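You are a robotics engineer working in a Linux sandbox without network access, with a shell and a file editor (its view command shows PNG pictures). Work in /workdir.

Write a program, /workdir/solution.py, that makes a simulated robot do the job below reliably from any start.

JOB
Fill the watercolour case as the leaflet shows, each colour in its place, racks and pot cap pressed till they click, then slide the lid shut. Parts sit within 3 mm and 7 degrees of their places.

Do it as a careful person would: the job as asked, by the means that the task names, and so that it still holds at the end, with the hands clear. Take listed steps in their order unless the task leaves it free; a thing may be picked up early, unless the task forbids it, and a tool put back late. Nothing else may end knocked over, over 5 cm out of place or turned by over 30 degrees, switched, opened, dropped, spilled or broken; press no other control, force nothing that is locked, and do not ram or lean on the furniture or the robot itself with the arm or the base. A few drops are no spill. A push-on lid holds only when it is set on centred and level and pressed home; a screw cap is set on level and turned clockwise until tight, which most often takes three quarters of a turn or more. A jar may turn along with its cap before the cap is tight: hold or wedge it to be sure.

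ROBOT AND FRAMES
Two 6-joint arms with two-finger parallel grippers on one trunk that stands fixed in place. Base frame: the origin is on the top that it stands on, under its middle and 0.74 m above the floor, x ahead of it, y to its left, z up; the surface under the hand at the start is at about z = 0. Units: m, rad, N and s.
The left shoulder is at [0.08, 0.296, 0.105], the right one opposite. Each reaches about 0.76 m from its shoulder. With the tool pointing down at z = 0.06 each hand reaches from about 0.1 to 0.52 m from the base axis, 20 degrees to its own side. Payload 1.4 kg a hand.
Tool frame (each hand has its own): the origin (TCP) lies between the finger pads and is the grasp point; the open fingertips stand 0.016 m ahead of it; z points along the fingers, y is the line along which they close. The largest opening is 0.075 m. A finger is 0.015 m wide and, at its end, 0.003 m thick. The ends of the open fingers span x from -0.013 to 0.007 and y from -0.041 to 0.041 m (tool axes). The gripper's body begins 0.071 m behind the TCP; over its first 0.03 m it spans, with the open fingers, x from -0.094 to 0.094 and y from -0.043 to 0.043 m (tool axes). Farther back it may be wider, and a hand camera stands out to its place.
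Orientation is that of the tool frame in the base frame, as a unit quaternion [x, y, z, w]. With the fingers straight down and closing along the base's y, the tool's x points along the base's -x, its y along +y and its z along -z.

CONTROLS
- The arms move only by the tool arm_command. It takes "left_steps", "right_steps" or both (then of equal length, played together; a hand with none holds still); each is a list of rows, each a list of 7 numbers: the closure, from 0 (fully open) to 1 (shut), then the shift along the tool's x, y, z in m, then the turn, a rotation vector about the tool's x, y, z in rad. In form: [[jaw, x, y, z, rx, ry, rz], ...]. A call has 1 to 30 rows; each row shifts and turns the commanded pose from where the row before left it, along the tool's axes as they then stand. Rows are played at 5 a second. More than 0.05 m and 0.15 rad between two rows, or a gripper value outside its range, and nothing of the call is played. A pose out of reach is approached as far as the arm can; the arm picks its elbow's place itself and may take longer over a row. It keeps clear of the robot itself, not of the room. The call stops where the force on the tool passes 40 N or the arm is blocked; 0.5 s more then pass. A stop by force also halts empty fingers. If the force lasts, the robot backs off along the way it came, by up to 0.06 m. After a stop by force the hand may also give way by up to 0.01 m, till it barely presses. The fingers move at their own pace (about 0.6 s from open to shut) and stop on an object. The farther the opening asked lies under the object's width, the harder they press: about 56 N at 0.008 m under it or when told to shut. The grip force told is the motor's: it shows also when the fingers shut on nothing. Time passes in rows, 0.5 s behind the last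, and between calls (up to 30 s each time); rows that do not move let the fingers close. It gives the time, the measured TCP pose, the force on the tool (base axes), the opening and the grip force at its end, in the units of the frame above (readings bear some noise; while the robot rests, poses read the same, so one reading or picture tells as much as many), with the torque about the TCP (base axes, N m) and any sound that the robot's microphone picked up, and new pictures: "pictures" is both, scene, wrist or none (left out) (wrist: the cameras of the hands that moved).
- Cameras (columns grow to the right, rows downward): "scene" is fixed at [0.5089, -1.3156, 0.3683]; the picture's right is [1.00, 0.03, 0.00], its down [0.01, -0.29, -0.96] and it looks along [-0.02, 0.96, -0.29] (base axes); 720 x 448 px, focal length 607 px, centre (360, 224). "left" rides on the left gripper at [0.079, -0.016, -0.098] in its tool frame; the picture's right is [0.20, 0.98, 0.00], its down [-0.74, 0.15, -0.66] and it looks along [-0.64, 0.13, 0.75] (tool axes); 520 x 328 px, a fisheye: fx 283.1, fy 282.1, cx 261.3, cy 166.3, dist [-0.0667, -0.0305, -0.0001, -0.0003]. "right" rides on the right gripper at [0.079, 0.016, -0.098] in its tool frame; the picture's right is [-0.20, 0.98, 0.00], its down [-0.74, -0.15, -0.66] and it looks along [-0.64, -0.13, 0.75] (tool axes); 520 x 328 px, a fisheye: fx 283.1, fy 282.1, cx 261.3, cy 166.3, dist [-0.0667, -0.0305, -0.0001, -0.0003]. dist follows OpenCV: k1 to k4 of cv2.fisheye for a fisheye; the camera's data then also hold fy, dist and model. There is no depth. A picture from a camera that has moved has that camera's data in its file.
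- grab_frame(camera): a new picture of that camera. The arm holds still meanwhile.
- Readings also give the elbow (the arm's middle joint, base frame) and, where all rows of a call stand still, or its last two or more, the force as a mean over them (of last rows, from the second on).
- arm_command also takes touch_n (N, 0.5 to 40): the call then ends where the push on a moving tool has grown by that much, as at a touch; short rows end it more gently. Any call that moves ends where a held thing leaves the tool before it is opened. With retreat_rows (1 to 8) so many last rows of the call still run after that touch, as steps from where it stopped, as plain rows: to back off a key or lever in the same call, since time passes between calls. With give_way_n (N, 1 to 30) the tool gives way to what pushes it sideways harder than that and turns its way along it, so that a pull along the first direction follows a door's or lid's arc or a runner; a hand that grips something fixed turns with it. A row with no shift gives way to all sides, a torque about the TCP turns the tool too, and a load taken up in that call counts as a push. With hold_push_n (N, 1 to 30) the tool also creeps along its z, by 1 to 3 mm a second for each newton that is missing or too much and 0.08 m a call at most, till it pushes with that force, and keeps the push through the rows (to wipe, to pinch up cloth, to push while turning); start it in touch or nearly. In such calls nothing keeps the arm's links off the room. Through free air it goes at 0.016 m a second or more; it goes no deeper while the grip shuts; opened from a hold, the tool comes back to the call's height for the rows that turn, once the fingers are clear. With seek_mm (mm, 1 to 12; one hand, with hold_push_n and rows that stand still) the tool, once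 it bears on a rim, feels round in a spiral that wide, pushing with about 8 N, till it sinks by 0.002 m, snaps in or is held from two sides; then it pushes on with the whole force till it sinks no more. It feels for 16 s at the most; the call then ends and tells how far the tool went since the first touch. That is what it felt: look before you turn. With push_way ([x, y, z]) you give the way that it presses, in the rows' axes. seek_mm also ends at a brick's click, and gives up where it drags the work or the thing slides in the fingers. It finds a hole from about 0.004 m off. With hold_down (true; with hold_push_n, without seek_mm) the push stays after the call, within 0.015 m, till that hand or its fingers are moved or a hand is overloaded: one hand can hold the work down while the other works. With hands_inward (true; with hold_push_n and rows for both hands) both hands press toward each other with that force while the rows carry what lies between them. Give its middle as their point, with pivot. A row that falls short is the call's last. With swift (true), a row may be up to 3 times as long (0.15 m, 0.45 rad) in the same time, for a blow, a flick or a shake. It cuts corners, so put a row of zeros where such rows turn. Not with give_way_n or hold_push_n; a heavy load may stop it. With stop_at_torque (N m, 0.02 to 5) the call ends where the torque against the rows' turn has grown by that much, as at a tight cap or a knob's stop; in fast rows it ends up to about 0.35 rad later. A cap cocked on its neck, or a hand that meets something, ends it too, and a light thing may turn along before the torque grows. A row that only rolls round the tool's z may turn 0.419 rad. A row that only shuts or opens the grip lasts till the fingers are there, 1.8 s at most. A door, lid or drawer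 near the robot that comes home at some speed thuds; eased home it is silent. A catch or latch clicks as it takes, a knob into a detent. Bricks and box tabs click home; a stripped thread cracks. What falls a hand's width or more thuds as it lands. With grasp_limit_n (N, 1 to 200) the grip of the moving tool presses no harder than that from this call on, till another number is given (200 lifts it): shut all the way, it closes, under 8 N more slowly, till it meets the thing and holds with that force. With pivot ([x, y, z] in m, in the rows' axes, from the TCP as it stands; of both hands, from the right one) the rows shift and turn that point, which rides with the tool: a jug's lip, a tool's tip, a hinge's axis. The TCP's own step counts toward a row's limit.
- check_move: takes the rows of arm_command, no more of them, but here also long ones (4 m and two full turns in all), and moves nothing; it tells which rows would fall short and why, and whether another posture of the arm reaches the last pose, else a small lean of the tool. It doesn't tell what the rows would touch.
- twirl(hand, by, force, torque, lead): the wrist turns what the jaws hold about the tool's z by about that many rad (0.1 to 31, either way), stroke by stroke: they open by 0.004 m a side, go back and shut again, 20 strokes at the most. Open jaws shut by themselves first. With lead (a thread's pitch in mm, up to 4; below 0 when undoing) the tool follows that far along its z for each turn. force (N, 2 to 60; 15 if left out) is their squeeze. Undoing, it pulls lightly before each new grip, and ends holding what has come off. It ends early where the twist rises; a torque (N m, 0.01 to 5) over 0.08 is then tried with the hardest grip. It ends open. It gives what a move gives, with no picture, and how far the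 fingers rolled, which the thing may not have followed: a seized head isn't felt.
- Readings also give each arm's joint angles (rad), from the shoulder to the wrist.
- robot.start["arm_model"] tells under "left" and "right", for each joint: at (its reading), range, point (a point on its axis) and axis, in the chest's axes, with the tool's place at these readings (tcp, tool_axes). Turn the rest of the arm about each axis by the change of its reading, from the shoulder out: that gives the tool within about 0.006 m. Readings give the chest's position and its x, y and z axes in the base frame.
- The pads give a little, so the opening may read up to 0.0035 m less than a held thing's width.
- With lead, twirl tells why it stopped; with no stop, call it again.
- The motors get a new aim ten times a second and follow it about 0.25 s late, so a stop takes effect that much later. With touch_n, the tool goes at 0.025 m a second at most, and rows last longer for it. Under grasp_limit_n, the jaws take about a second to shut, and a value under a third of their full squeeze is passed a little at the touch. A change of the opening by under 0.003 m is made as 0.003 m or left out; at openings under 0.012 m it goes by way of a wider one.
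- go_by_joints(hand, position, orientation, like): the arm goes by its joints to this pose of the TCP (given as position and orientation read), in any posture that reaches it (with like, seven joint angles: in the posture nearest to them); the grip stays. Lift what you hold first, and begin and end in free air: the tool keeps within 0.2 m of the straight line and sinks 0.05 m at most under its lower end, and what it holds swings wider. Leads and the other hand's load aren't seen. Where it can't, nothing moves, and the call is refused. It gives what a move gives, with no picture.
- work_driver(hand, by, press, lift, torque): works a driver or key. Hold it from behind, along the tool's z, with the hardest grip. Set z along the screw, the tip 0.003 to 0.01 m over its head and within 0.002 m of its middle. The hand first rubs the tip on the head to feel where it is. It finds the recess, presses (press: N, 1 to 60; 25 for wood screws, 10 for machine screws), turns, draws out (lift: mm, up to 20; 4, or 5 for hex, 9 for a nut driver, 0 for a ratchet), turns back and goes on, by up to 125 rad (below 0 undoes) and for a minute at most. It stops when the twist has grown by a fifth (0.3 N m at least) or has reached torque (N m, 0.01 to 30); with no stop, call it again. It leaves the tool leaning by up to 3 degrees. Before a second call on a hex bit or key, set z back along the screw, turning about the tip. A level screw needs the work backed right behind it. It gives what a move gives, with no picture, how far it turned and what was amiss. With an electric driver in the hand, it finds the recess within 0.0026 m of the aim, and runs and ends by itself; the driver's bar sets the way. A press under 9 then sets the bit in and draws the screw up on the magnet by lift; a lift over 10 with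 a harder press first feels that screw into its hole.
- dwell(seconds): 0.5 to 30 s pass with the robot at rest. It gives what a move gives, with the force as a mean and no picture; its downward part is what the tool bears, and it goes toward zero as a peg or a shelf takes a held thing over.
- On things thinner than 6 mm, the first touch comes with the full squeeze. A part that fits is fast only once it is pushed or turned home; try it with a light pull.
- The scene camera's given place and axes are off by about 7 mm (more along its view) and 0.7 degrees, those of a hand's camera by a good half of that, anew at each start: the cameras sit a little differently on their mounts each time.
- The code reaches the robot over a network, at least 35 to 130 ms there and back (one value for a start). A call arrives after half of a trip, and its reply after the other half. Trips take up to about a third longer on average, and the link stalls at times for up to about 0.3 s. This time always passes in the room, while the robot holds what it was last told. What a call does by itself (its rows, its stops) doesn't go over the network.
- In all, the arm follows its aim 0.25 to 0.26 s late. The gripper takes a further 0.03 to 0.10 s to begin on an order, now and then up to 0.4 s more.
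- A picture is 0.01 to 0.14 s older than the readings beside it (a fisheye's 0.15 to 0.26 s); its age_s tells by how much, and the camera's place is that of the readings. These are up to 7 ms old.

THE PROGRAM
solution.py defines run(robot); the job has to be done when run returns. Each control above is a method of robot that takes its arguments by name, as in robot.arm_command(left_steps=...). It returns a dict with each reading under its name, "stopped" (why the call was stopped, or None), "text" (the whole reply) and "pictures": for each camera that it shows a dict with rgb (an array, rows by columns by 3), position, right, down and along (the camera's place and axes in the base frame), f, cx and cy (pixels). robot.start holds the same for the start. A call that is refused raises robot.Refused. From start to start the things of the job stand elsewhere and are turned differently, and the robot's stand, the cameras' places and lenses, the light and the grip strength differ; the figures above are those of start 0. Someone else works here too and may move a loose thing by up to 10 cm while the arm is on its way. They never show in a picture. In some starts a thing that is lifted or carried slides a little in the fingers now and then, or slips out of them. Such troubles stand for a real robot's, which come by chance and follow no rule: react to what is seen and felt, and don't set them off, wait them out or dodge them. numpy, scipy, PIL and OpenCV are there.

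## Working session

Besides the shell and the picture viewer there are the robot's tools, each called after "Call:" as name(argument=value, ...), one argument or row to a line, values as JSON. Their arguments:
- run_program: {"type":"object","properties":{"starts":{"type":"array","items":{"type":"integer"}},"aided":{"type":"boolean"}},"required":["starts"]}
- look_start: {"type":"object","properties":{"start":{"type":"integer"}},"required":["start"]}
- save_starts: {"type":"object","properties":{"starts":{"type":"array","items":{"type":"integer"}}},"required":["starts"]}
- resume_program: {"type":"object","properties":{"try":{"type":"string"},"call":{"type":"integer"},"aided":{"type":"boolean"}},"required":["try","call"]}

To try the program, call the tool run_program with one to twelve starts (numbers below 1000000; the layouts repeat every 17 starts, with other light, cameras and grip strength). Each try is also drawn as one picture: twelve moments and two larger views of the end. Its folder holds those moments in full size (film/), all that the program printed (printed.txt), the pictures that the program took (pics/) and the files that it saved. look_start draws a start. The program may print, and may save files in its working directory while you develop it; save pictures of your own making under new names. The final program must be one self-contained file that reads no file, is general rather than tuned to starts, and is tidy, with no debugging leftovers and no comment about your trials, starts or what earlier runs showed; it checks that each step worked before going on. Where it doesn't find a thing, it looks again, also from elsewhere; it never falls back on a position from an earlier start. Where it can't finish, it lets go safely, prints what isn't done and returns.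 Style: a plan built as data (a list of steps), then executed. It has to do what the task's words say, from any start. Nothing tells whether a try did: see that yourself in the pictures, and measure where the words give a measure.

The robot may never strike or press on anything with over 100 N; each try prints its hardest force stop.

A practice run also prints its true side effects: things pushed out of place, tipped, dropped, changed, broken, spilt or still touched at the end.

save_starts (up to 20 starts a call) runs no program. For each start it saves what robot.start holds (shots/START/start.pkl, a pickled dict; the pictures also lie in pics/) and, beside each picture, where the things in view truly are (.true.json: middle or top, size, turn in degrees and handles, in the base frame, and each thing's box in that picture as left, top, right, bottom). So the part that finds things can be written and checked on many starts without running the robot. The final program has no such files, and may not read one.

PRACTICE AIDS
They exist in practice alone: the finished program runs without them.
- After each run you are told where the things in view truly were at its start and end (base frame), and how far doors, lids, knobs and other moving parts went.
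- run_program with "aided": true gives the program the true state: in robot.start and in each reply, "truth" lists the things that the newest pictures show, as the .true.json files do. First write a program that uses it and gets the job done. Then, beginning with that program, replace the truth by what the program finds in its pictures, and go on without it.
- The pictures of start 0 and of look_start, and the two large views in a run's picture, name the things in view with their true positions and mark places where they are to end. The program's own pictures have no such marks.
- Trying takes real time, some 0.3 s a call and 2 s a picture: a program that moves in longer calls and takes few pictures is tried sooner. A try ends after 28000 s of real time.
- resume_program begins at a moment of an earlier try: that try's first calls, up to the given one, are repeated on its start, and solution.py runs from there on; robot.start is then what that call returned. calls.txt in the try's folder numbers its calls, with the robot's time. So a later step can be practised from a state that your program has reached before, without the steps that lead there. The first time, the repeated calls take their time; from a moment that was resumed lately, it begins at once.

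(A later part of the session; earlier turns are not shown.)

```bash
cd /workdir && python - <<'E'
from ed import *
sub('j_slides','''def case_path(room, arms, reserved):
    """An arm that can slide the lid in, and a free way for the case to where it can, beside the reserved boxes."""
    rim = loop(rectangle(CASE_LENGTH, CASE_WIDTH, 0), ANY, 12)[:, :3]
''','''def case_path(room, cost_of, suits):
    """A free way for the case to the suitable place that costs least, the way included; None if it stands there."""
''')
cut('j_slides','    costs = (np.array([entry_costs','    nodes, corners','''    costs = cost_of(places[goals]) + efforts[goals] + 1.5 * (goals != first)
    goal = next((goal for goal in goals[np.argsort(costs)] if suits(places[goal])), None)
    if goal is None:
        raise Trouble("there is no room for the lid")
    note("case goal", "%.1f" % cost_of(places[[goal]])[0], between(room.bench, places[goal]))
''')
sub('j_slides','return arm, slide(*places','return slide(*places')
s=open('src/j_slides.py').read().replace(', rim, boxes)',', CASE_RIM, boxes)').replace('CASE_KIND.rim, []','CASE_RIM, []').replace('LID_SHUT =','CASE_RIM = loop(rectangle(CASE_LENGTH, CASE_WIDTH, 0), ANY, 12)[:, :3]\nLID_SHUT =');open('src/j_slides.py','w').write(s)
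sub('j_grasps','for x in (-90, -45, 0, 45) for y','for x in (-90, -45, 0, 45, 90) for y')
cut('l_worker','    def make_room','    def thread_in','''    def make_room(self):
        """Drag the case to where the lid can be slid in; gives the arm to slide it with."""
        def best_arm(place):
            return min(self.hands, key=lambda arm: entry_costs(arm, place))

        self.move_case(lambda places: np.min([entry_costs(arm, places) for arm in self.hands], 0),
                       lambda place: lid_fits(self.room, best_arm(place), place))
        return best_arm(self.room.case.T)

''')
cut('l_worker','    def install','            if (move is None','''    def install(self, step):
        """Bring a part to its seat, or within easy reach if it has none, by way of drags and regrasps where needed."""
        room = self.room
        for _ in range(12):
            part, seat, fitters = self.part_for(step), None, self.hands
            if step.seat is None and remoteness(room, self.hands, part.kind, part.T) < 0.7:
                return part
            if step.seat is not None and part.colour == step.colour:
                fitters = [self.make_room()] if part.kind is LID_KIND else fitters
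                seat = room.case.T @ step.T
            move = first_move(room, self.hands, part, seat, fitters)
''')
cut('k_handler','    def bring_nearer',None,'''    def move_case(self, cost_of, suits=lambda place: True):
        """Drag the case by a wall to the suitable place that costs least."""
        room = self.room
        for _ in range(6):
            path = case_path(room, cost_of, suits)
            if path is None:
                return
            room.put_case(self.slide(room.case, path))
            self.spot_case(self.draw_back(self.busy))
        raise Trouble("the case would not go where it is wanted")

    def bring_nearer(self, part):
        """Drag a part, or the board under the lid, to where it is easier to take; False if that can't be done."""
        room, board = self.room, self.room.boards[1]

        def cost_of(poses):
            return remoteness(room, self.hands, part.kind, poses)

        if part.drags > 4 or part.kind in (WELL_KIND, POT_KIND, BRUSH_KIND):
            return False
        drag = best_drag(room, self.hands, part, cost_of)
        if part.kind is LID_KIND and board.drags < 3 and (drag is None or drag.gain < 1):
            toward = unit(min(((arm.root - part.middle) * (1, 1, 0) for arm in self.hands), key=norm))
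            swept = [(pose(0.1 * toward) @ board.T, *board.kind.boxes[0])]
            self.move_case(lambda places: 8 * ramp(room.plan_gap(places, CASE_RIM, swept), 0.01, -0.02))
            drag = best_drag(room, self.hands, board, lambda poses: cost_of(poses @ inv(board.T) @ part.T))
        if drag is not None:
            self.drag(drag)
        return drag is not None
''')
sub('m_plan','''    Step("put the boards back", Worker.tidy),
''','')
sub('m_plan','''    Step("lid", ''','''    Step("fetch the lid", Worker.install, LID_KIND),
    Step("put the boards back", Worker.tidy),
    Step("lid", ''')
sub('t52.py','PLAN[1:-3]+PLAN[-2:-1]','PLAN[1:-2]')
sub('t52.py',"if step.kind is LID_KIND:","if step.name=='lid':")
sub('t52.py',"if len(w.txt)>28","if len(w.txt)>28 or 'S' in w.txt")
E
./build.sh; export LID=1; (python t52.py 0 1 2 3 4 5 6 7 8 > o1 2>&1 & python t52.py 9 10 11 12 13 14 15 16 > o2 2>&1; wait); cat o1 o2 | sed 's/^\([0-9]\)/|\1/' | tr -d '\n' | tr '|' '\n'
```

```text
0 9s    fetch the lid 2s: Dl(96,t30,g1.6) r35>30(0.6)   lid 7s: Sc(24/24) r7>7(0.0) case (-102.5 5.3 0.0 y106.1 t0.0) e4.4
1 11s    fetch the lid 1s: Dl(96,t40,g1.6) r44>45(1.0)   lid 10s: Sc(37/55) Sc(19/19) r0>0(0.0) case (-460.0 -252.9 0.0 y88.1 t0.0) e0.0
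2 13s    lid 13s: Sc(22/22) r29>30(0.5) l0>0(0.0) case (-174.2 12.4 0.0 y115.9 t0.0) e1.3
3 31s    fetch the lid 17s: Sc(8/8) Db(96,t35,g2.5) Sc(8/8) Db(96,t14,g1.7) r31>37(0.5)   put the boards back 2s: Db(96,t14,g6.0) Db(96,t35,g5.3)   lid 12s: Sc(47/49) Sc(3/3) Dl(96,t14,g1.2) r8>7(0.1) case (-444.8 -243.1 0.0 y86.9 t0.0) e0.0
4 12s    fetch the lid 3s: Dl(96,t40,g1.7) r35>30(0.8)   lid 9s: Sc(52/62) Sc(10/10) r0>0(0.0) case (-432.3 -219.7 0.0 y94.3 t0.0) e0.0
5 13s    fetch the lid 3s: Dl(84,t30,g1.4) r37>37(0.7)   lid 10s: Sc(36/54) Sc(19/19) r0>0(0.0) case (-442.7 -240.4 0.0 y89.8 t0.0) e0.0
6 18s    fetch the lid 9s: Sc(9/9) Db(96,t30,g2.0) r37>37(0.7)   put the boards back 1s: Db(96,t30,g5.9)   lid 8s: Sc(57/57) r22>22(0.3) r7>7(0.0) case (-455.9 -226.6 0.0 y86.5 t0.0) e0.0
7 10s    lid 10s: Sc(27/27) r14>14(0.1) l7>7(0.1) case (-156.1 20.6 0.0 y117.8 t0.0) e0.2
8 5s    lid 5s: Sc(19/19) r6>7(0.1) case (-195.1 -27.0 0.0 y-107.6 t0.0) e0.5
9 8s    lid 8s: Sc(36/36) r14>14(0.3) case (-252.7 -18.4 0.0 y-107.7 t0.0) e0.2
10 19s    fetch the lid 8s: Dl(96,t40,g2.3) Sc(7/7) Db(96,t14,g2.2) r33>30(0.9)   put the boards back 1s: Db(96,t14,g5.9)   lid 9s: Sc(47/53) Sc(8/8) r7>7(1.0) case (-426.2 -238.3 0.0 y88.7 t0.0) e0.0
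11 7s    lid 7s: Sc(13/13) r0>0(0.1) case (-273.5 -9.7 0.0 y-106.1 t0.0) e0.1
12 9s    fetch the lid 3s: Dl(96,t40,g1.6) r37>37(0.7)   lid 7s: Sc(28/28) r0>0(0.0) case (-459.7 -224.5 0.0 y85.6 t0.0) e0.0
13 7s    lid 7s: Sc(19/19) r6>7(0.2) case (-207.6 -6.8 0.0 y-125.2 t0.0) e0.0
14 7s    lid 7s: Sc(19/19) r0>0(0.0) case (-245.8 56.4 0.0 y-100.5 t0.0) e6.5
15 28s    fetch the lid 16s: Sc(5/5) Db(96,t30,g2.3) Sc(10/10) Db(96,t14,g1.8) r32>37(0.6)   put the boards back 2s: Db(96,t14,g5.3) Db(96,t43,g5.1)   lid 10s: Sc(34/55) Sc(24/24) r7>7(0.0) case (-461.7 -260.7 0.0 y91.6 t0.0) e0.0
16 12s    fetch the lid 3s: Dl(96,t40,g1.7) r35>30(0.6)   lid 10s: Sc(41/43) Sc(4/4) r7>7(0.0) case (-418.9 -231.2 0.0 y93.6 t0.0) e0.0
```

```bash
cd /workdir && ls && cat build.sh && wc -l src/* && cat dev.py
```

```text
bak
base.py
build.sh
cal.pkl
cal0.pkl
cal1.pkl
cal10.pkl
cal11.pkl
cal12.pkl
cal13.pkl
cal14.pkl
cal15.pkl
cal16.pkl
cal2.pkl
cal3.pkl
cal4.pkl
cal5.pkl
cal6.pkl
cal7.pkl
cal8.pkl
cal9.pkl
chk2.pkl
chk3.pkl
dbg.py
dbg2.py
dev.py
dl.py
ed.py
ex6.py
fake.py
fr.pkl
fr0.pkl
fr17.pkl
fr34.pkl
holds.pkl
lib.py
lst.py
mp.py
o1
o2
old
pics
room0.pkl
room1.pkl
room10.pkl
room11.pkl
room12.pkl
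room13.pkl
room14.pkl
room15.pkl
room16.pkl
room2.pkl
room3.pkl
room4.pkl
room5.pkl
room6.pkl
room7.pkl
room8.pkl
room9.pkl
runs
shots
solution.py
src
start0
survey.pkl
t10.py
t15.py
t18.py
t19.py
t20.py
t21.py
t22.py
t23.py
t24.py
t25.py
t26.py
t27.py
t28.py
t29.py
t30.py
t31.py
t32.py
t33.py
t34.py
t35.py
t36.py
t37.py
t38.py
t39.py
t40.py
t41.py
t42.py
t43.py
t44.py
t45.py
t46.py
t47.py
t48.py
t49.py
t50.py
t51.py
t52.py
t7.py
vw.py
x1.py
x10.py
x11.py
x12.py
x13.py
x14.py
x15.py
x16.py
x17.py
x18.py
x19.py
x2.py
x3.py
x4.py
x5.py
x6.py
x7.py
x8.py
x9.py
#!/bin/bash
# build.sh [extra files]: lib.py = all of src; solution.py = src + extras
cd /workdir; cat src/*.py > lib.py; cat src/*.py "$@" > solution.py
   243 src/a_geometry.py
   430 src/b_vision.py
   144 src/c_scene.py
   191 src/d_arm.py
    83 src/e_calibration.py
   145 src/f_parts.py
   181 src/g_room.py
   108 src/h_survey.py
   105 src/i_find.py
   178 src/j_grasps.py
   147 src/j_slides.py
   318 src/k_handler.py
   278 src/l_worker.py
    47 src/m_plan.py
  2598 total


# ================================================================ development harness
import pickle, io, glob as _glob, traceback, time as _time
np.set_printoptions(precision=1, suppress=True, linewidth=200)
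QUIET = False
class Spy:
    def __init__(s, robot, count=0):
        s.robot, s.count, s.log, s.start, s.Refused, s.views = robot, count, [], robot.start, robot.Refused, []
    def __getattr__(s, name):
        def call(**k):
            s.count += 1
            r = getattr(s.robot, name)(**k)
            s.log.append((s.count, name, {a: b for a, b in k.items() if 'steps' not in a}, {a: b for a, b in r.items() if a != 'pictures'}))
            extra = [l for l in r['text'].split('\n') if not l.startswith(('left_', 'right_', 'chest', 'clock')) and 'joints allow' not in l]
            if name != 'grab_frame' and extra: note('  >>', ' | '.join(extra)[:300])
            return r
        return call
SPY = None
LINES = []
def note(*items):
    def show(x):
        if isinstance(x, np.ndarray) and x.shape == (6,): return '[%.1f %.1f %.1f | %.1f %.1f %.1f]' % (*(x[:3] / MM), *(x[3:] / DEG))
        return str(x)
    line = ' '.join([str(SPY.count if SPY else '')] + [show(x) for x in items])
    LINES.append(line)
    if not QUIET: print(line)
def _shared():
    out = {n: v for n, v in globals().items() if isinstance(v, (type, Kind, type(note))) and getattr(v, '__module__', None) == note.__module__}
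    out['SPY'] = SPY
    return out
def dump(obj, path):
    names = {id(v): n for n, v in _shared().items() if v is not None}
    class P(pickle.Pickler):
        def persistent_id(s, o): return names.get(id(o))
    with open(path, 'wb') as f: P(f).dump(obj)
def undump(path):
    class U(pickle.Unpickler):
        def persistent_load(s, n): return globals()[n]
    with open(path, 'rb') as f: return U(f).load()
def checkpoint(w, name):
    dump((SPY.count, w), f'ck_{name}.pkl'); flush(); return name + ' %ds' % (_time.time() - T0)
T0 = _time.time()
def flush():
    open('notes.txt', 'w').write('\n'.join(LINES) + '\n')
_look = Room.look
def _spied_look(room, arm):
    v = _look(room, arm)
    if SPY is not None and room.case is not None:
        SPY.views.append(dict(call=SPY.count, rgb=cv2.imencode('.jpg', v.rgb, [1, 97, cv2.IMWRITE_JPEG_SAMPLING_FACTOR, cv2.IMWRITE_JPEG_SAMPLING_FACTOR_444])[1], T=v.T, tool=v.tool, gap=v.gap, arm=arm.name, blocked=np.packbits(v.blocked), gain=v.gain, focal=v.focal, centre=v.centre, dist=v.dist,
                              case=room.case.T, parts=[(p.kind.name, p.T, p.colour) for p in room.parts], hold=arm.hold, held=arm.held and arm.held.kind.name))
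    return v
Room.look = _spied_look
_final_run = run
def run(robot):
    global SPY
    SPY = Spy(robot)
    try:
        if RESUME:
            SPY.count, w = undump(_glob.glob('/workdir/runs/%s*/ck_%s.pkl' % RESUME)[0])
        else:
            w = Worker(SPY)
        experiment(w)
    except Exception:
        print(" | ".join(l.strip() for l in traceback.format_exc(limit=-4).split("\n")[1:] if "~" not in l and "^" not in l)[-600:])
    finally:
        pickle.dump(dict(log=SPY.log, views=SPY.views), open('log.pkl', 'wb')); open('notes.txt', 'w').write('\n'.join(LINES) + '\n')
def pick(w, name, colour=None, k=0):
    return [p for p in w.room.parts if p.kind.name == name and (colour is None or p.colour == colour)][k]
def truth(name, near=None):
    """the true place of a thing in the case's frame (mm), from the latest reply that lists both"""
    L = [e[3]['truth'] for e in SPY.log if e[3].get('truth')]
    if not L: return None
    cases = [t for l in L for t in l if t['name'] == 'watercolour case']
    if not cases: return None
    C = flat(*cases[-1]['centre'][:2], cases[-1]['yaw'] * DEG)
    out = [(apply(inv(C), np.array(t['centre'])) / MM, wrap(t['yaw'] - cases[-1]['yaw'], 180), t['tilt']) for t in L[-1] if name in t['name']]
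    if near is not None: out = sorted(out, key=lambda o: norm(o[0][:2] - np.array(near)[:2]))[:1]
    return ' '.join('T(%.1f %.1f %.1f y%d t%d)' % (*(o[0] - (0 if near is None else np.array(near))), o[1], o[2]) for o in out)
```

```bash
cd /workdir && cat src/a_geometry.py src/d_arm.py
```

```text
"""Fill the watercolour case as its leaflet shows and slide the lid shut.

The hand cameras do the measuring: wire models of the case and its parts are fitted to the edges
in their pictures, which also calibrates the soft arms. The job is the list PLAN at the end.
Poses are 4 x 4 matrices in the base frame; a part's origin is the middle of its underside.
"""
from collections import Counter
from copy import copy
from dataclasses import dataclass
from functools import cache

import cv2
import numpy as np
from scipy.linalg import block_diag
from scipy.sparse import csr_matrix
from scipy.sparse.csgraph import dijkstra
from scipy.spatial.transform import Rotation

MM = 0.001
DEG = np.pi / 180
UP = np.array([0.0, 0.0, 1.0])


class Trouble(Exception):
    """A step did not work out."""


# ---------------------------------------------------------------- poses (most take stacks of them)

def pose(at=(0, 0, 0), turn=None):
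    at = np.asarray(at, float)
    T = np.tile(np.eye(4), at.shape[:-1] + (1, 1))
    T[..., :3, 3] = at
    if turn is not None:
        T[..., :3, :3] = turn
    return T


def shift(x=0.0, y=0.0, z=0.0):
    return pose(np.stack(np.broadcast_arrays(x, y, z), -1))


def spin(axis, angle):
    T = np.tile(np.eye(4), np.shape(angle) + (1, 1))
    a, b = (axis + 1) % 3, (axis + 2) % 3
    T[..., a, a] = T[..., b, b] = np.cos(angle)
    T[..., b, a] = np.sin(angle)
    T[..., a, b] = -np.sin(angle)
    return T


def rot_x(angle):
    return spin(0, angle)


def rot_y(angle):
    return spin(1, angle)


def rot_z(angle):
    return spin(2, angle)


def rot(vector):
    return pose(turn=cv2.Rodrigues(np.array(vector, float))[0])


def flat(x, y, yaw, z=0.0):
    return shift(x, y, z) @ rot_z(yaw)


def inv(T):
    turn = np.swapaxes(T[..., :3, :3], -1, -2)
    return pose(-(turn @ T[..., :3, 3:])[..., 0], turn)


def apply(T, points):
    moved = np.asarray(points) @ np.swapaxes(T[..., :3, :3], -1, -2)
    return moved + (T[..., :3, 3] if np.ndim(points) == 1 else T[..., None, :3, 3])


def rotvec(T):
    return Rotation.from_matrix(T[..., :3, :3]).as_rotvec()


def nudge(T, step):
    """T shifted by step[:3] and turned about its own origin by step[3:], in base axes."""
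    return pose(T[:3, 3] + step[:3], rot(step[3:])[:3, :3] @ T[:3, :3])


def between(A, B):
    """The nudge that takes A to B."""
    return np.concatenate([B[..., :3, 3] - A[..., :3, 3], rotvec(B @ inv(A))], -1)


def heading(v):
    return np.arctan2(v[..., 1], v[..., 0])


def yaw_of(T):
    return heading(T[..., 0])


def tilt_of(T):
    return np.arccos(np.clip(T[..., 2, 2], -1, 1))


def level(T, z=0.0):
    return flat(*T[:2, 3], yaw_of(T), z)


def levelled(T):
    """T turned the short way so that one of its axes stands upright."""
    axis = np.abs(T[2, :3]).argmax()
    way = np.cross(T[:3, axis] * np.sign(T[2, axis]), UP)
    return nudge(T, np.r_[0, 0, 0, unit(way) * np.arcsin(norm(way))])


def wrap(angle, period=2 * np.pi):
    return (angle + period / 2) % period - period / 2


def norm(v):
    return np.sqrt((np.asarray(v) ** 2).sum(-1))


def unit(v):
    return v / (norm(v)[..., None] + 1e-12)


def ramp(value, low, high):
    return np.clip((value - low) / (high - low), 0, 1)


def combinations(*choices):
    """Every combination of the choices, as one flat array for each."""
    return [grid.ravel() for grid in np.meshgrid(*choices, indexing="ij")]


def box_distance(points, low, high):
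    """Signed distance of points from an axis-aligned box."""
    d = np.maximum(np.asarray(low) - points, points - np.asarray(high))
    return norm(np.maximum(d, 0)) + np.minimum(d.max(-1), 0)


def ball_gap(balls, others):
    """The least gap between two sets of balls (x, y, z, radius)."""
    apart = norm(balls[..., :, None, :3] - others[..., None, :, :3])
    return (apart - balls[..., :, None, 3] - others[..., None, :, 3]).min((-1, -2))


def placed(T, balls):
    centres = apply(T, balls[:, :3])
    return np.concatenate([centres, np.broadcast_to(balls[:, 3:], centres.shape[:-1] + (1,))], -1)


DOWN = rot_y(np.pi)


# ---------------------------------------------------------------- arm kinematics
# Joints: base yaw, shoulder, elbow, wrist pitch, wrist yaw, roll; the same signs for both arms.

SHOULDER, UPPER_ARM, FOREARM, WRIST = 0.02, 0.264, (0.245, 0.06), 0.074
TOOL = np.array([0.044, 0.0, 0.1662])
JOINT_LOW = np.array([-2.58, -1.53, 0.25, -1.535, -1.53, -2.055])
JOINT_HIGH = np.array([2.58, 2.05, 3.05, 1.535, 1.53, 2.055])
JOINT_AXES = (2, 1, 1, 1, 0, 2)


def links(root, q):
    """The frames that the six joints turn, and the tool's."""
    q = np.moveaxis(q, -1, 0)
    base = pose(root) @ rot_z(q[0])
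    shoulder = base @ shift(SHOULDER) @ rot_y(q[1])
    elbow = shoulder @ shift(z=UPPER_ARM) @ rot_y(q[2] - np.pi / 2)
    pitch = elbow @ shift(FOREARM[0], 0, FOREARM[1]) @ rot_y(q[3] - np.pi / 2)
    centre = pitch @ shift(z=-WRIST) @ rot_x(q[4])
    roll = centre @ rot_z(q[5])
    return base, shoulder, elbow, pitch, centre, roll, roll @ DOWN @ pose(TOOL)


def forward(root, q):
    return links(root, q)[-1]


def inverse(root, T):
    """Joint angles for a tool pose; not a number where it is too far away."""
    centre = apply(T, -TOOL) - root
    yaw = heading(centre)
    M = rot_z(-yaw) @ T @ DOWN
    pitch = np.arctan2(M[..., 0, 2], M[..., 2, 2])
    r = norm(centre[..., :2]) - SHOULDER + WRIST * np.sin(pitch)
    z = centre[..., 2] + WRIST * np.cos(pitch)
    fore = np.hypot(*FOREARM)
    cosine = (r * r + z * z - UPPER_ARM ** 2 - fore ** 2) / (2 * UPPER_ARM * fore)
    bend = np.where(np.abs(cosine) <= 1, np.arccos(np.clip(cosine, -1, 1)), np.nan)
    shoulder = np.arctan2(r, z) - np.arctan2(fore * np.sin(bend), UPPER_ARM + fore * cosine)
    elbow = bend + np.arctan2(FOREARM[1], FOREARM[0])
    return np.stack([yaw, shoulder, elbow, pitch - shoulder - elbow + np.pi,
                     -np.arcsin(np.clip(M[..., 1, 2], -1, 1)), np.arctan2(M[..., 1, 0], M[..., 1, 1])], -1)


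def twists(frames, axes, point):
    """As columns, the nudges of a point that turns about an axis of each frame give."""
    return np.array([[*np.cross(F[:3, axis], point - F[:3, 3]), *F[:3, axis]] for F, axis in zip(frames, axes)]).T


def jacobian(root, q, point):
    return twists(links(root, q), JOINT_AXES, point)


# The robot as balls (x, y, z, radius). The hand's are in the tool frame, a finger's y from its pad.
FINGER_BALLS = MM * np.array([
    [4.5, 1.3, 14, 2], [-3, 1.3, 14, 2], [4.5, 2, 6, 2.5], [-8, 2, 6, 2.5], [4, 2.5, -2, 3],
    [-11, 2.5, -2, 3], [3, 3.5, -11, 4], [-14, 3.5, -11, 4], [2, 5.5, -21, 6], [-18, 5.5, -21, 6],
    [0, 8, -32, 8], [-22, 8, -32, 8], [-3, 11, -45, 11], [-27, 11, -45, 11],
    [-3, 12, -60, 12], [-45, 11, -50, 11], [-65, 12, -61, 12], [-83, 12, -66, 11]])
BODY_BALLS = MM * np.array(
    [[x, y, -80, 12] for x in (0, -28, -56, -83) for y in (-33, 0, 33)]
    + [[-44, 0, z, 36] for z in (-112, -140, -170)] + [[x, 0, -108, 10] for x in (5, 30, 55)])
CAMERA_BALL = MM * np.array([87, 0, -107, 21])
HAND_OUTLINE = MM * np.array([[0, 0, -20, 55], [-45, 0, -80, 65], [-44, 0, -150, 42], [20, 0, -95, 50], [85, 0, -107, 40]])
UPPER_BALLS = np.array([[0, 0, z, 0.04 if z else 0.048] for z in np.linspace(0, UPPER_ARM, 7)])
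FORE_BALLS = np.array([[x, 0, FOREARM[1], 0.038] for x in np.linspace(0.03, FOREARM[0], 6)])
MOTOR_BALLS = np.array([[0.035, 0, -WRIST, 0.038], [0.072, 0, -WRIST, 0.04]])
PILLAR_BALLS = np.array([[0, 0, -0.09, 0.038], [0, 0, -0.06, 0.038]])
MAST_BALLS = np.array([[0, 0, 0.01, 0.056], [0, 0, 0.04, 0.057], [0, 0, 0.08, 0.041]]
                      + [[0.004 - 0.31 * s, 0, 0.07 + 0.95 * s, 0.027] for s in np.arange(0.03, 0.75, 0.035)])
FOOT = MM * np.array([39, 103, 59])     # the box round an arm's foot that the controller keeps the hand out of


def hand_balls(side, gap):
    camera = CAMERA_BALL + (0, -0.018 * side, 0, 0)
    return np.vstack([(FINGER_BALLS + (0, gap / 2, 0, 0)) * (1, s, 1, 1) for s in (1, -1)]
                     + [BODY_BALLS, camera])


def arm_balls(root, q):
    """Balls round the pillar and upper arm, balls round the forearm and wrist, and the tool pose."""
    base, shoulder, elbow, pitch, _, _, tool = links(root, q)
    upper = np.concatenate([placed(base, PILLAR_BALLS), placed(shoulder, UPPER_BALLS)], -2)
    return upper, np.concatenate([placed(elbow, FORE_BALLS), placed(pitch, MOTOR_BALLS)], -2), tool



# ---------------------------------------------------------------- one arm

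FULL_GAP = 0.075
PAD = np.array([0.00075, 0, 0.0125])    # the point of the pads that takes a part, in the tool frame
PLAY = 0.001 * np.array([3.5, 1, 0.5, 2.5, 3.5, 2])      # a link trails its motor by this much
STIFFNESS = np.array([80, 80, 80, 10, 10, 10])           # of the motors, in N m per rad
OFFSETS, SAG, MOUNT = slice(0, 6), slice(6, 9), slice(9, 15)
ERROR_DOUBT = np.array([0.03] + [0.05] * 5 + [0.03] * 3 + [0.004] * 3 + [0.012] * 3)


def levers(q):
    """How far out the hand hangs from the shoulder, the elbow and the wrist, in the joints' places."""
    slope = q[..., 1] + q[..., 2] - np.pi / 2
    wrist = -0.13 * np.sin(slope + q[..., 3] - np.pi / 2)
    elbow = wrist + FOREARM[0] * np.cos(slope) + FOREARM[1] * np.sin(slope)
    return np.stack([elbow + UPPER_ARM * np.sin(q[..., 1]), elbow, wrist], -1)


def friction(q):
    """How far a moving motor trails its aim."""
    shoulder, _, wrist = np.abs(levers(q))
    return 0.001 * np.array([7, np.clip(66 * shoulder - 2, 8, 30), 16, 11 + 35 * wrist, 11.3, 14])


class Arm:
    """An arm with what is known of its errors. Joint angles are the links' true ones unless named motor or aim."""

    def __init__(self, robot, name):
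        self.robot, self.name, self.side = robot, name, 1 if name == "left" else -1
        points = robot.start["arm_model"][name]["point"]
        self.root = np.round(robot.start["chest position"], 2) * (1, 1, 0) + (*points[0][:2], robot.start["chest position"][2])
        self.errors = np.zeros(len(ERROR_DOUBT))
        self.motor, self.way = None, np.zeros(6)
        self.read(robot.start)
        self.nominal_mount = inv(forward(self.root, self.motor)) @ View(robot.start["pictures"][name]).T
        self.aim, self.synced = self.motor.copy(), False
        self.opening, self.stopped = self.gap, None
        self.held = self.hold = None    # the part in the fingers, and its pose in the tool frame
        self.grasp = None               # how it was taken
        self.gain = np.ones(3)          # the camera's white balance
        self.probe = View(robot.start["pictures"][name])    # to try out what a picture would show
        self.probe.T = self.mount
        self.probe.blocked |= self.probe.cover([np.vstack(finger_hulls(gap)[:4]) for gap in (0, FULL_GAP)] + finger_hulls(0)[4:], 4)
        self.probe.blocked[:12] = self.probe.blocked[-12:] = True

    def read(self, reply):
        j, s = reply[self.name + "_joint angles"], self.side
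        motor = np.array([-s * j[0], j[1], j[3], j[4], s * (j[5] - np.pi / 2), s * j[6]])
        position = forward(self.root, motor)[:3, 3]
        J = jacobian(self.root, motor, position)[:3]
        motor += J.T @ np.linalg.solve(J @ J.T + 0.02 * np.eye(3), reply[self.name + "_position"] - position)
        if self.motor is not None:
            self.way = np.clip(self.way + (motor - self.motor) / np.maximum(PLAY, 0.002), -1, 1)
        self.motor, self.reply = motor, reply
        self.gap = reply[self.name + "_finger_gap"]
        self.force = np.array(reply[self.name + "_contact_force"])

    def bend(self, q):
        """True minus motor angles, without the play."""
        bend = np.zeros(np.shape(q)) + self.errors[OFFSETS]
        bend[..., 1:4] += self.errors[SAG] * levers(q)
        return bend

    def joints(self, motor, way):
        return motor + self.bend(motor) - PLAY * way

    @property
    def q(self):
        return self.joints(self.motor, self.way)

    @property
    def tool(self):
        return forward(self.root, self.q)

    @property
    def mount(self):
        return nudge(self.nominal_mount, self.errors[MOUNT])

    @property
    def load(self):
        """Balls round what is held, in the tool frame."""
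        return None if self.held is None else placed(self.hold, self.held.kind.balls)

    def strain(self, q, point, force):
        """How far the motors must be aimed past their angles for a point of the tool to exert a force."""
        return jacobian(self.root, q, apply(forward(self.root, q), point))[:3].T @ force / STIFFNESS

    def droop(self, q):
        """How far the weight of the arm and of what it holds takes the motors past their aim."""
        load = 0 if self.held is None else self.strain(q, self.hold[:3, 3], self.held.kind.weight * UP)
        return np.r_[0, levers(q) * (0.014, 0.005, 0.02), 0, 0] - load

    def slack(self, q):
        """How far the motors stay from their limits at these angles; -1 where there are none."""
        motor = q - self.bend(q)
        return np.nan_to_num(np.minimum(motor - JOINT_LOW, JOINT_HIGH - motor).min(-1), nan=-1)

    def self_gap(self, q, gap):
        """How clear of the robot itself the hand is for the controller, which goes by the motors' angles."""
        upper, _, tool = arm_balls(self.root, q - self.bend(q))
        hand = placed(tool, hand_balls(self.side, gap))
        foot = (box_distance(hand[..., :3] - self.root * (1, 1, 0), -FOOT, FOOT) - hand[..., 3]).min(-1)
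        return np.min([foot, ball_gap(hand, upper[..., 2:, :]), ball_gap(hand, MAST_BALLS[:10])], 0)

    def balls(self):
        upper, fore, tool = arm_balls(self.root, self.q)
        return np.vstack([upper, fore, placed(tool, hand_balls(self.side, self.gap))])

    def outline(self, q):
        """Fewer and larger balls round the arm at some angles."""
        upper, fore, tool = arm_balls(self.root, q)
        return np.vstack([upper, fore, placed(tool, HAND_OUTLINE)])

    def sync(self):
        """Aim the motors at where they stand, so that their aim is known again."""
        motor = np.clip(self.motor, JOINT_LOW + 0.01, JOINT_HIGH - 0.01)
        T = forward(self.root, motor)
        self.read(self.robot.go_by_joints(hand=self.name, position=T[:3, 3].tolist(),
                                          orientation=Rotation.from_matrix(T[:3, :3]).as_quat().tolist()))
        self.aim, self.synced = motor, True

    def play(self, aims, pace=0.04, still=0, **options):
        """Lead the motors' aim through a list of angles, by at most pace metres a row."""
        path = [self.aim]
        for aim in np.clip(np.reshape(aims, (-1, 6)), JOINT_LOW, JOINT_HIGH):
            poses = forward(self.root, np.linspace(path[-1], aim, 9))
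            steps = between(poses[:-1], poses[1:])
            count = 8 * max(norm(steps[:, :3]).max() / pace, norm(steps[:, 3:]).max() / min(0.135, 5 * pace))
            path += list(np.linspace(path[-1], aim, int(count) + 2)[1:])
        poses = forward(self.root, np.array(path + path[-1:] * still))
        steps = inv(poses[:-1]) @ poses[1:]
        rows = np.c_[np.full(len(steps), np.clip(1 - self.opening / FULL_GAP, 0, 1)), steps[:, :3, 3], rotvec(steps)]
        for first in range(0, len(rows), 30):
            reply = self.robot.arm_command(**{self.name + "_steps": rows[first:first + 30].tolist()}, **options)
            self.read(reply)
            self.aim, self.stopped = path[min(first + 30, len(path) - 1)], reply["stopped"]
            if self.stopped or "out of reach" in reply["text"] or np.abs(self.aim - self.motor).max() > 0.35:
                self.aim, self.synced = self.motor.copy(), False
                raise Trouble(f"the {self.name} arm was stopped: {self.stopped or 'it fell short'}")

    def follow(self, path, pace=0.04, still=1, forces=(0 * UP,), point=PAD, **options):
        """Lead the links through a list of angles, aiming ahead by the friction, the play and a force to bear on with."""
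        aims, last, play = [], self.q, self.way
        lead = np.clip((self.aim + self.droop(last) - self.motor) / friction(last), -0.7, 0.7)
        for q, force in zip(path, np.linspace(forces[0], forces[-1], len(path) + 1)[1:]):
            moves = np.abs(q - last) > 0.002
            lead, play = (np.where(moves, np.sign(q - last), old) for old in (lead, play))
            last = np.where(moves, q, last)
            aims.append(q - self.bend(q - self.bend(q)) + PLAY * play + friction(q) * lead - self.droop(q)
                        + self.strain(q, point, force))
        self.play(aims, pace, still, **options)

    def glide(self, *targets, pace=0.012, **options):
        """Lead the tool along straight lines through poses."""
        poses = [self.tool]
        for T in targets:
            start, step = poses[-1], between(poses[-1], T)
            shares = np.linspace(0, 1, 2 + int(max(norm(step[:3]), 0.15 * norm(step[3:])) / max(0.9 * pace, 0.005)))
            poses += [nudge(start, share * step) for share in shares[1:]]
        path = inverse(self.root, np.array(poses[1:]))
        if np.isnan(path).any():
            raise Trouble(f"the {self.name} arm can't reach")
        self.follow(path, pace, **options)

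    def push(self, force, point=PAD, **options):
        """Aim the motors so that a point of the tool bears on what it touches with a force."""
        strain = self.strain(self.q, point, force)
        self.play([self.motor - self.droop(self.q) + strain + np.clip(strain, -friction(self.q), friction(self.q))], **options)

    def grip(self, opening, **options):
        self.opening = opening
        self.play([], still=2, **options)

    def look(self, bodies):
        """A picture, in which the balls bodies stand in the way."""
        view = View(self.robot.grab_frame(camera=self.name)["pictures"][self.name])
        view.arm, view.motor, view.way, view.gap, view.bodies = self, self.motor, self.way, self.gap, bodies
        self.locate(view)
        self.mask(view)
        return view

    def locate(self, view):
        view.tool = forward(self.root, self.joints(view.motor, view.way))
        view.T = view.tool @ self.mount

    def mask(self, view):
        view.balance(self.gain)
        fingers = view.cover([apply(view.tool, hull) for hull in finger_hulls(view.gap)], 3)
        view.blocked = view.off_lens | fingers | view.cover_balls(view.bodies)
```

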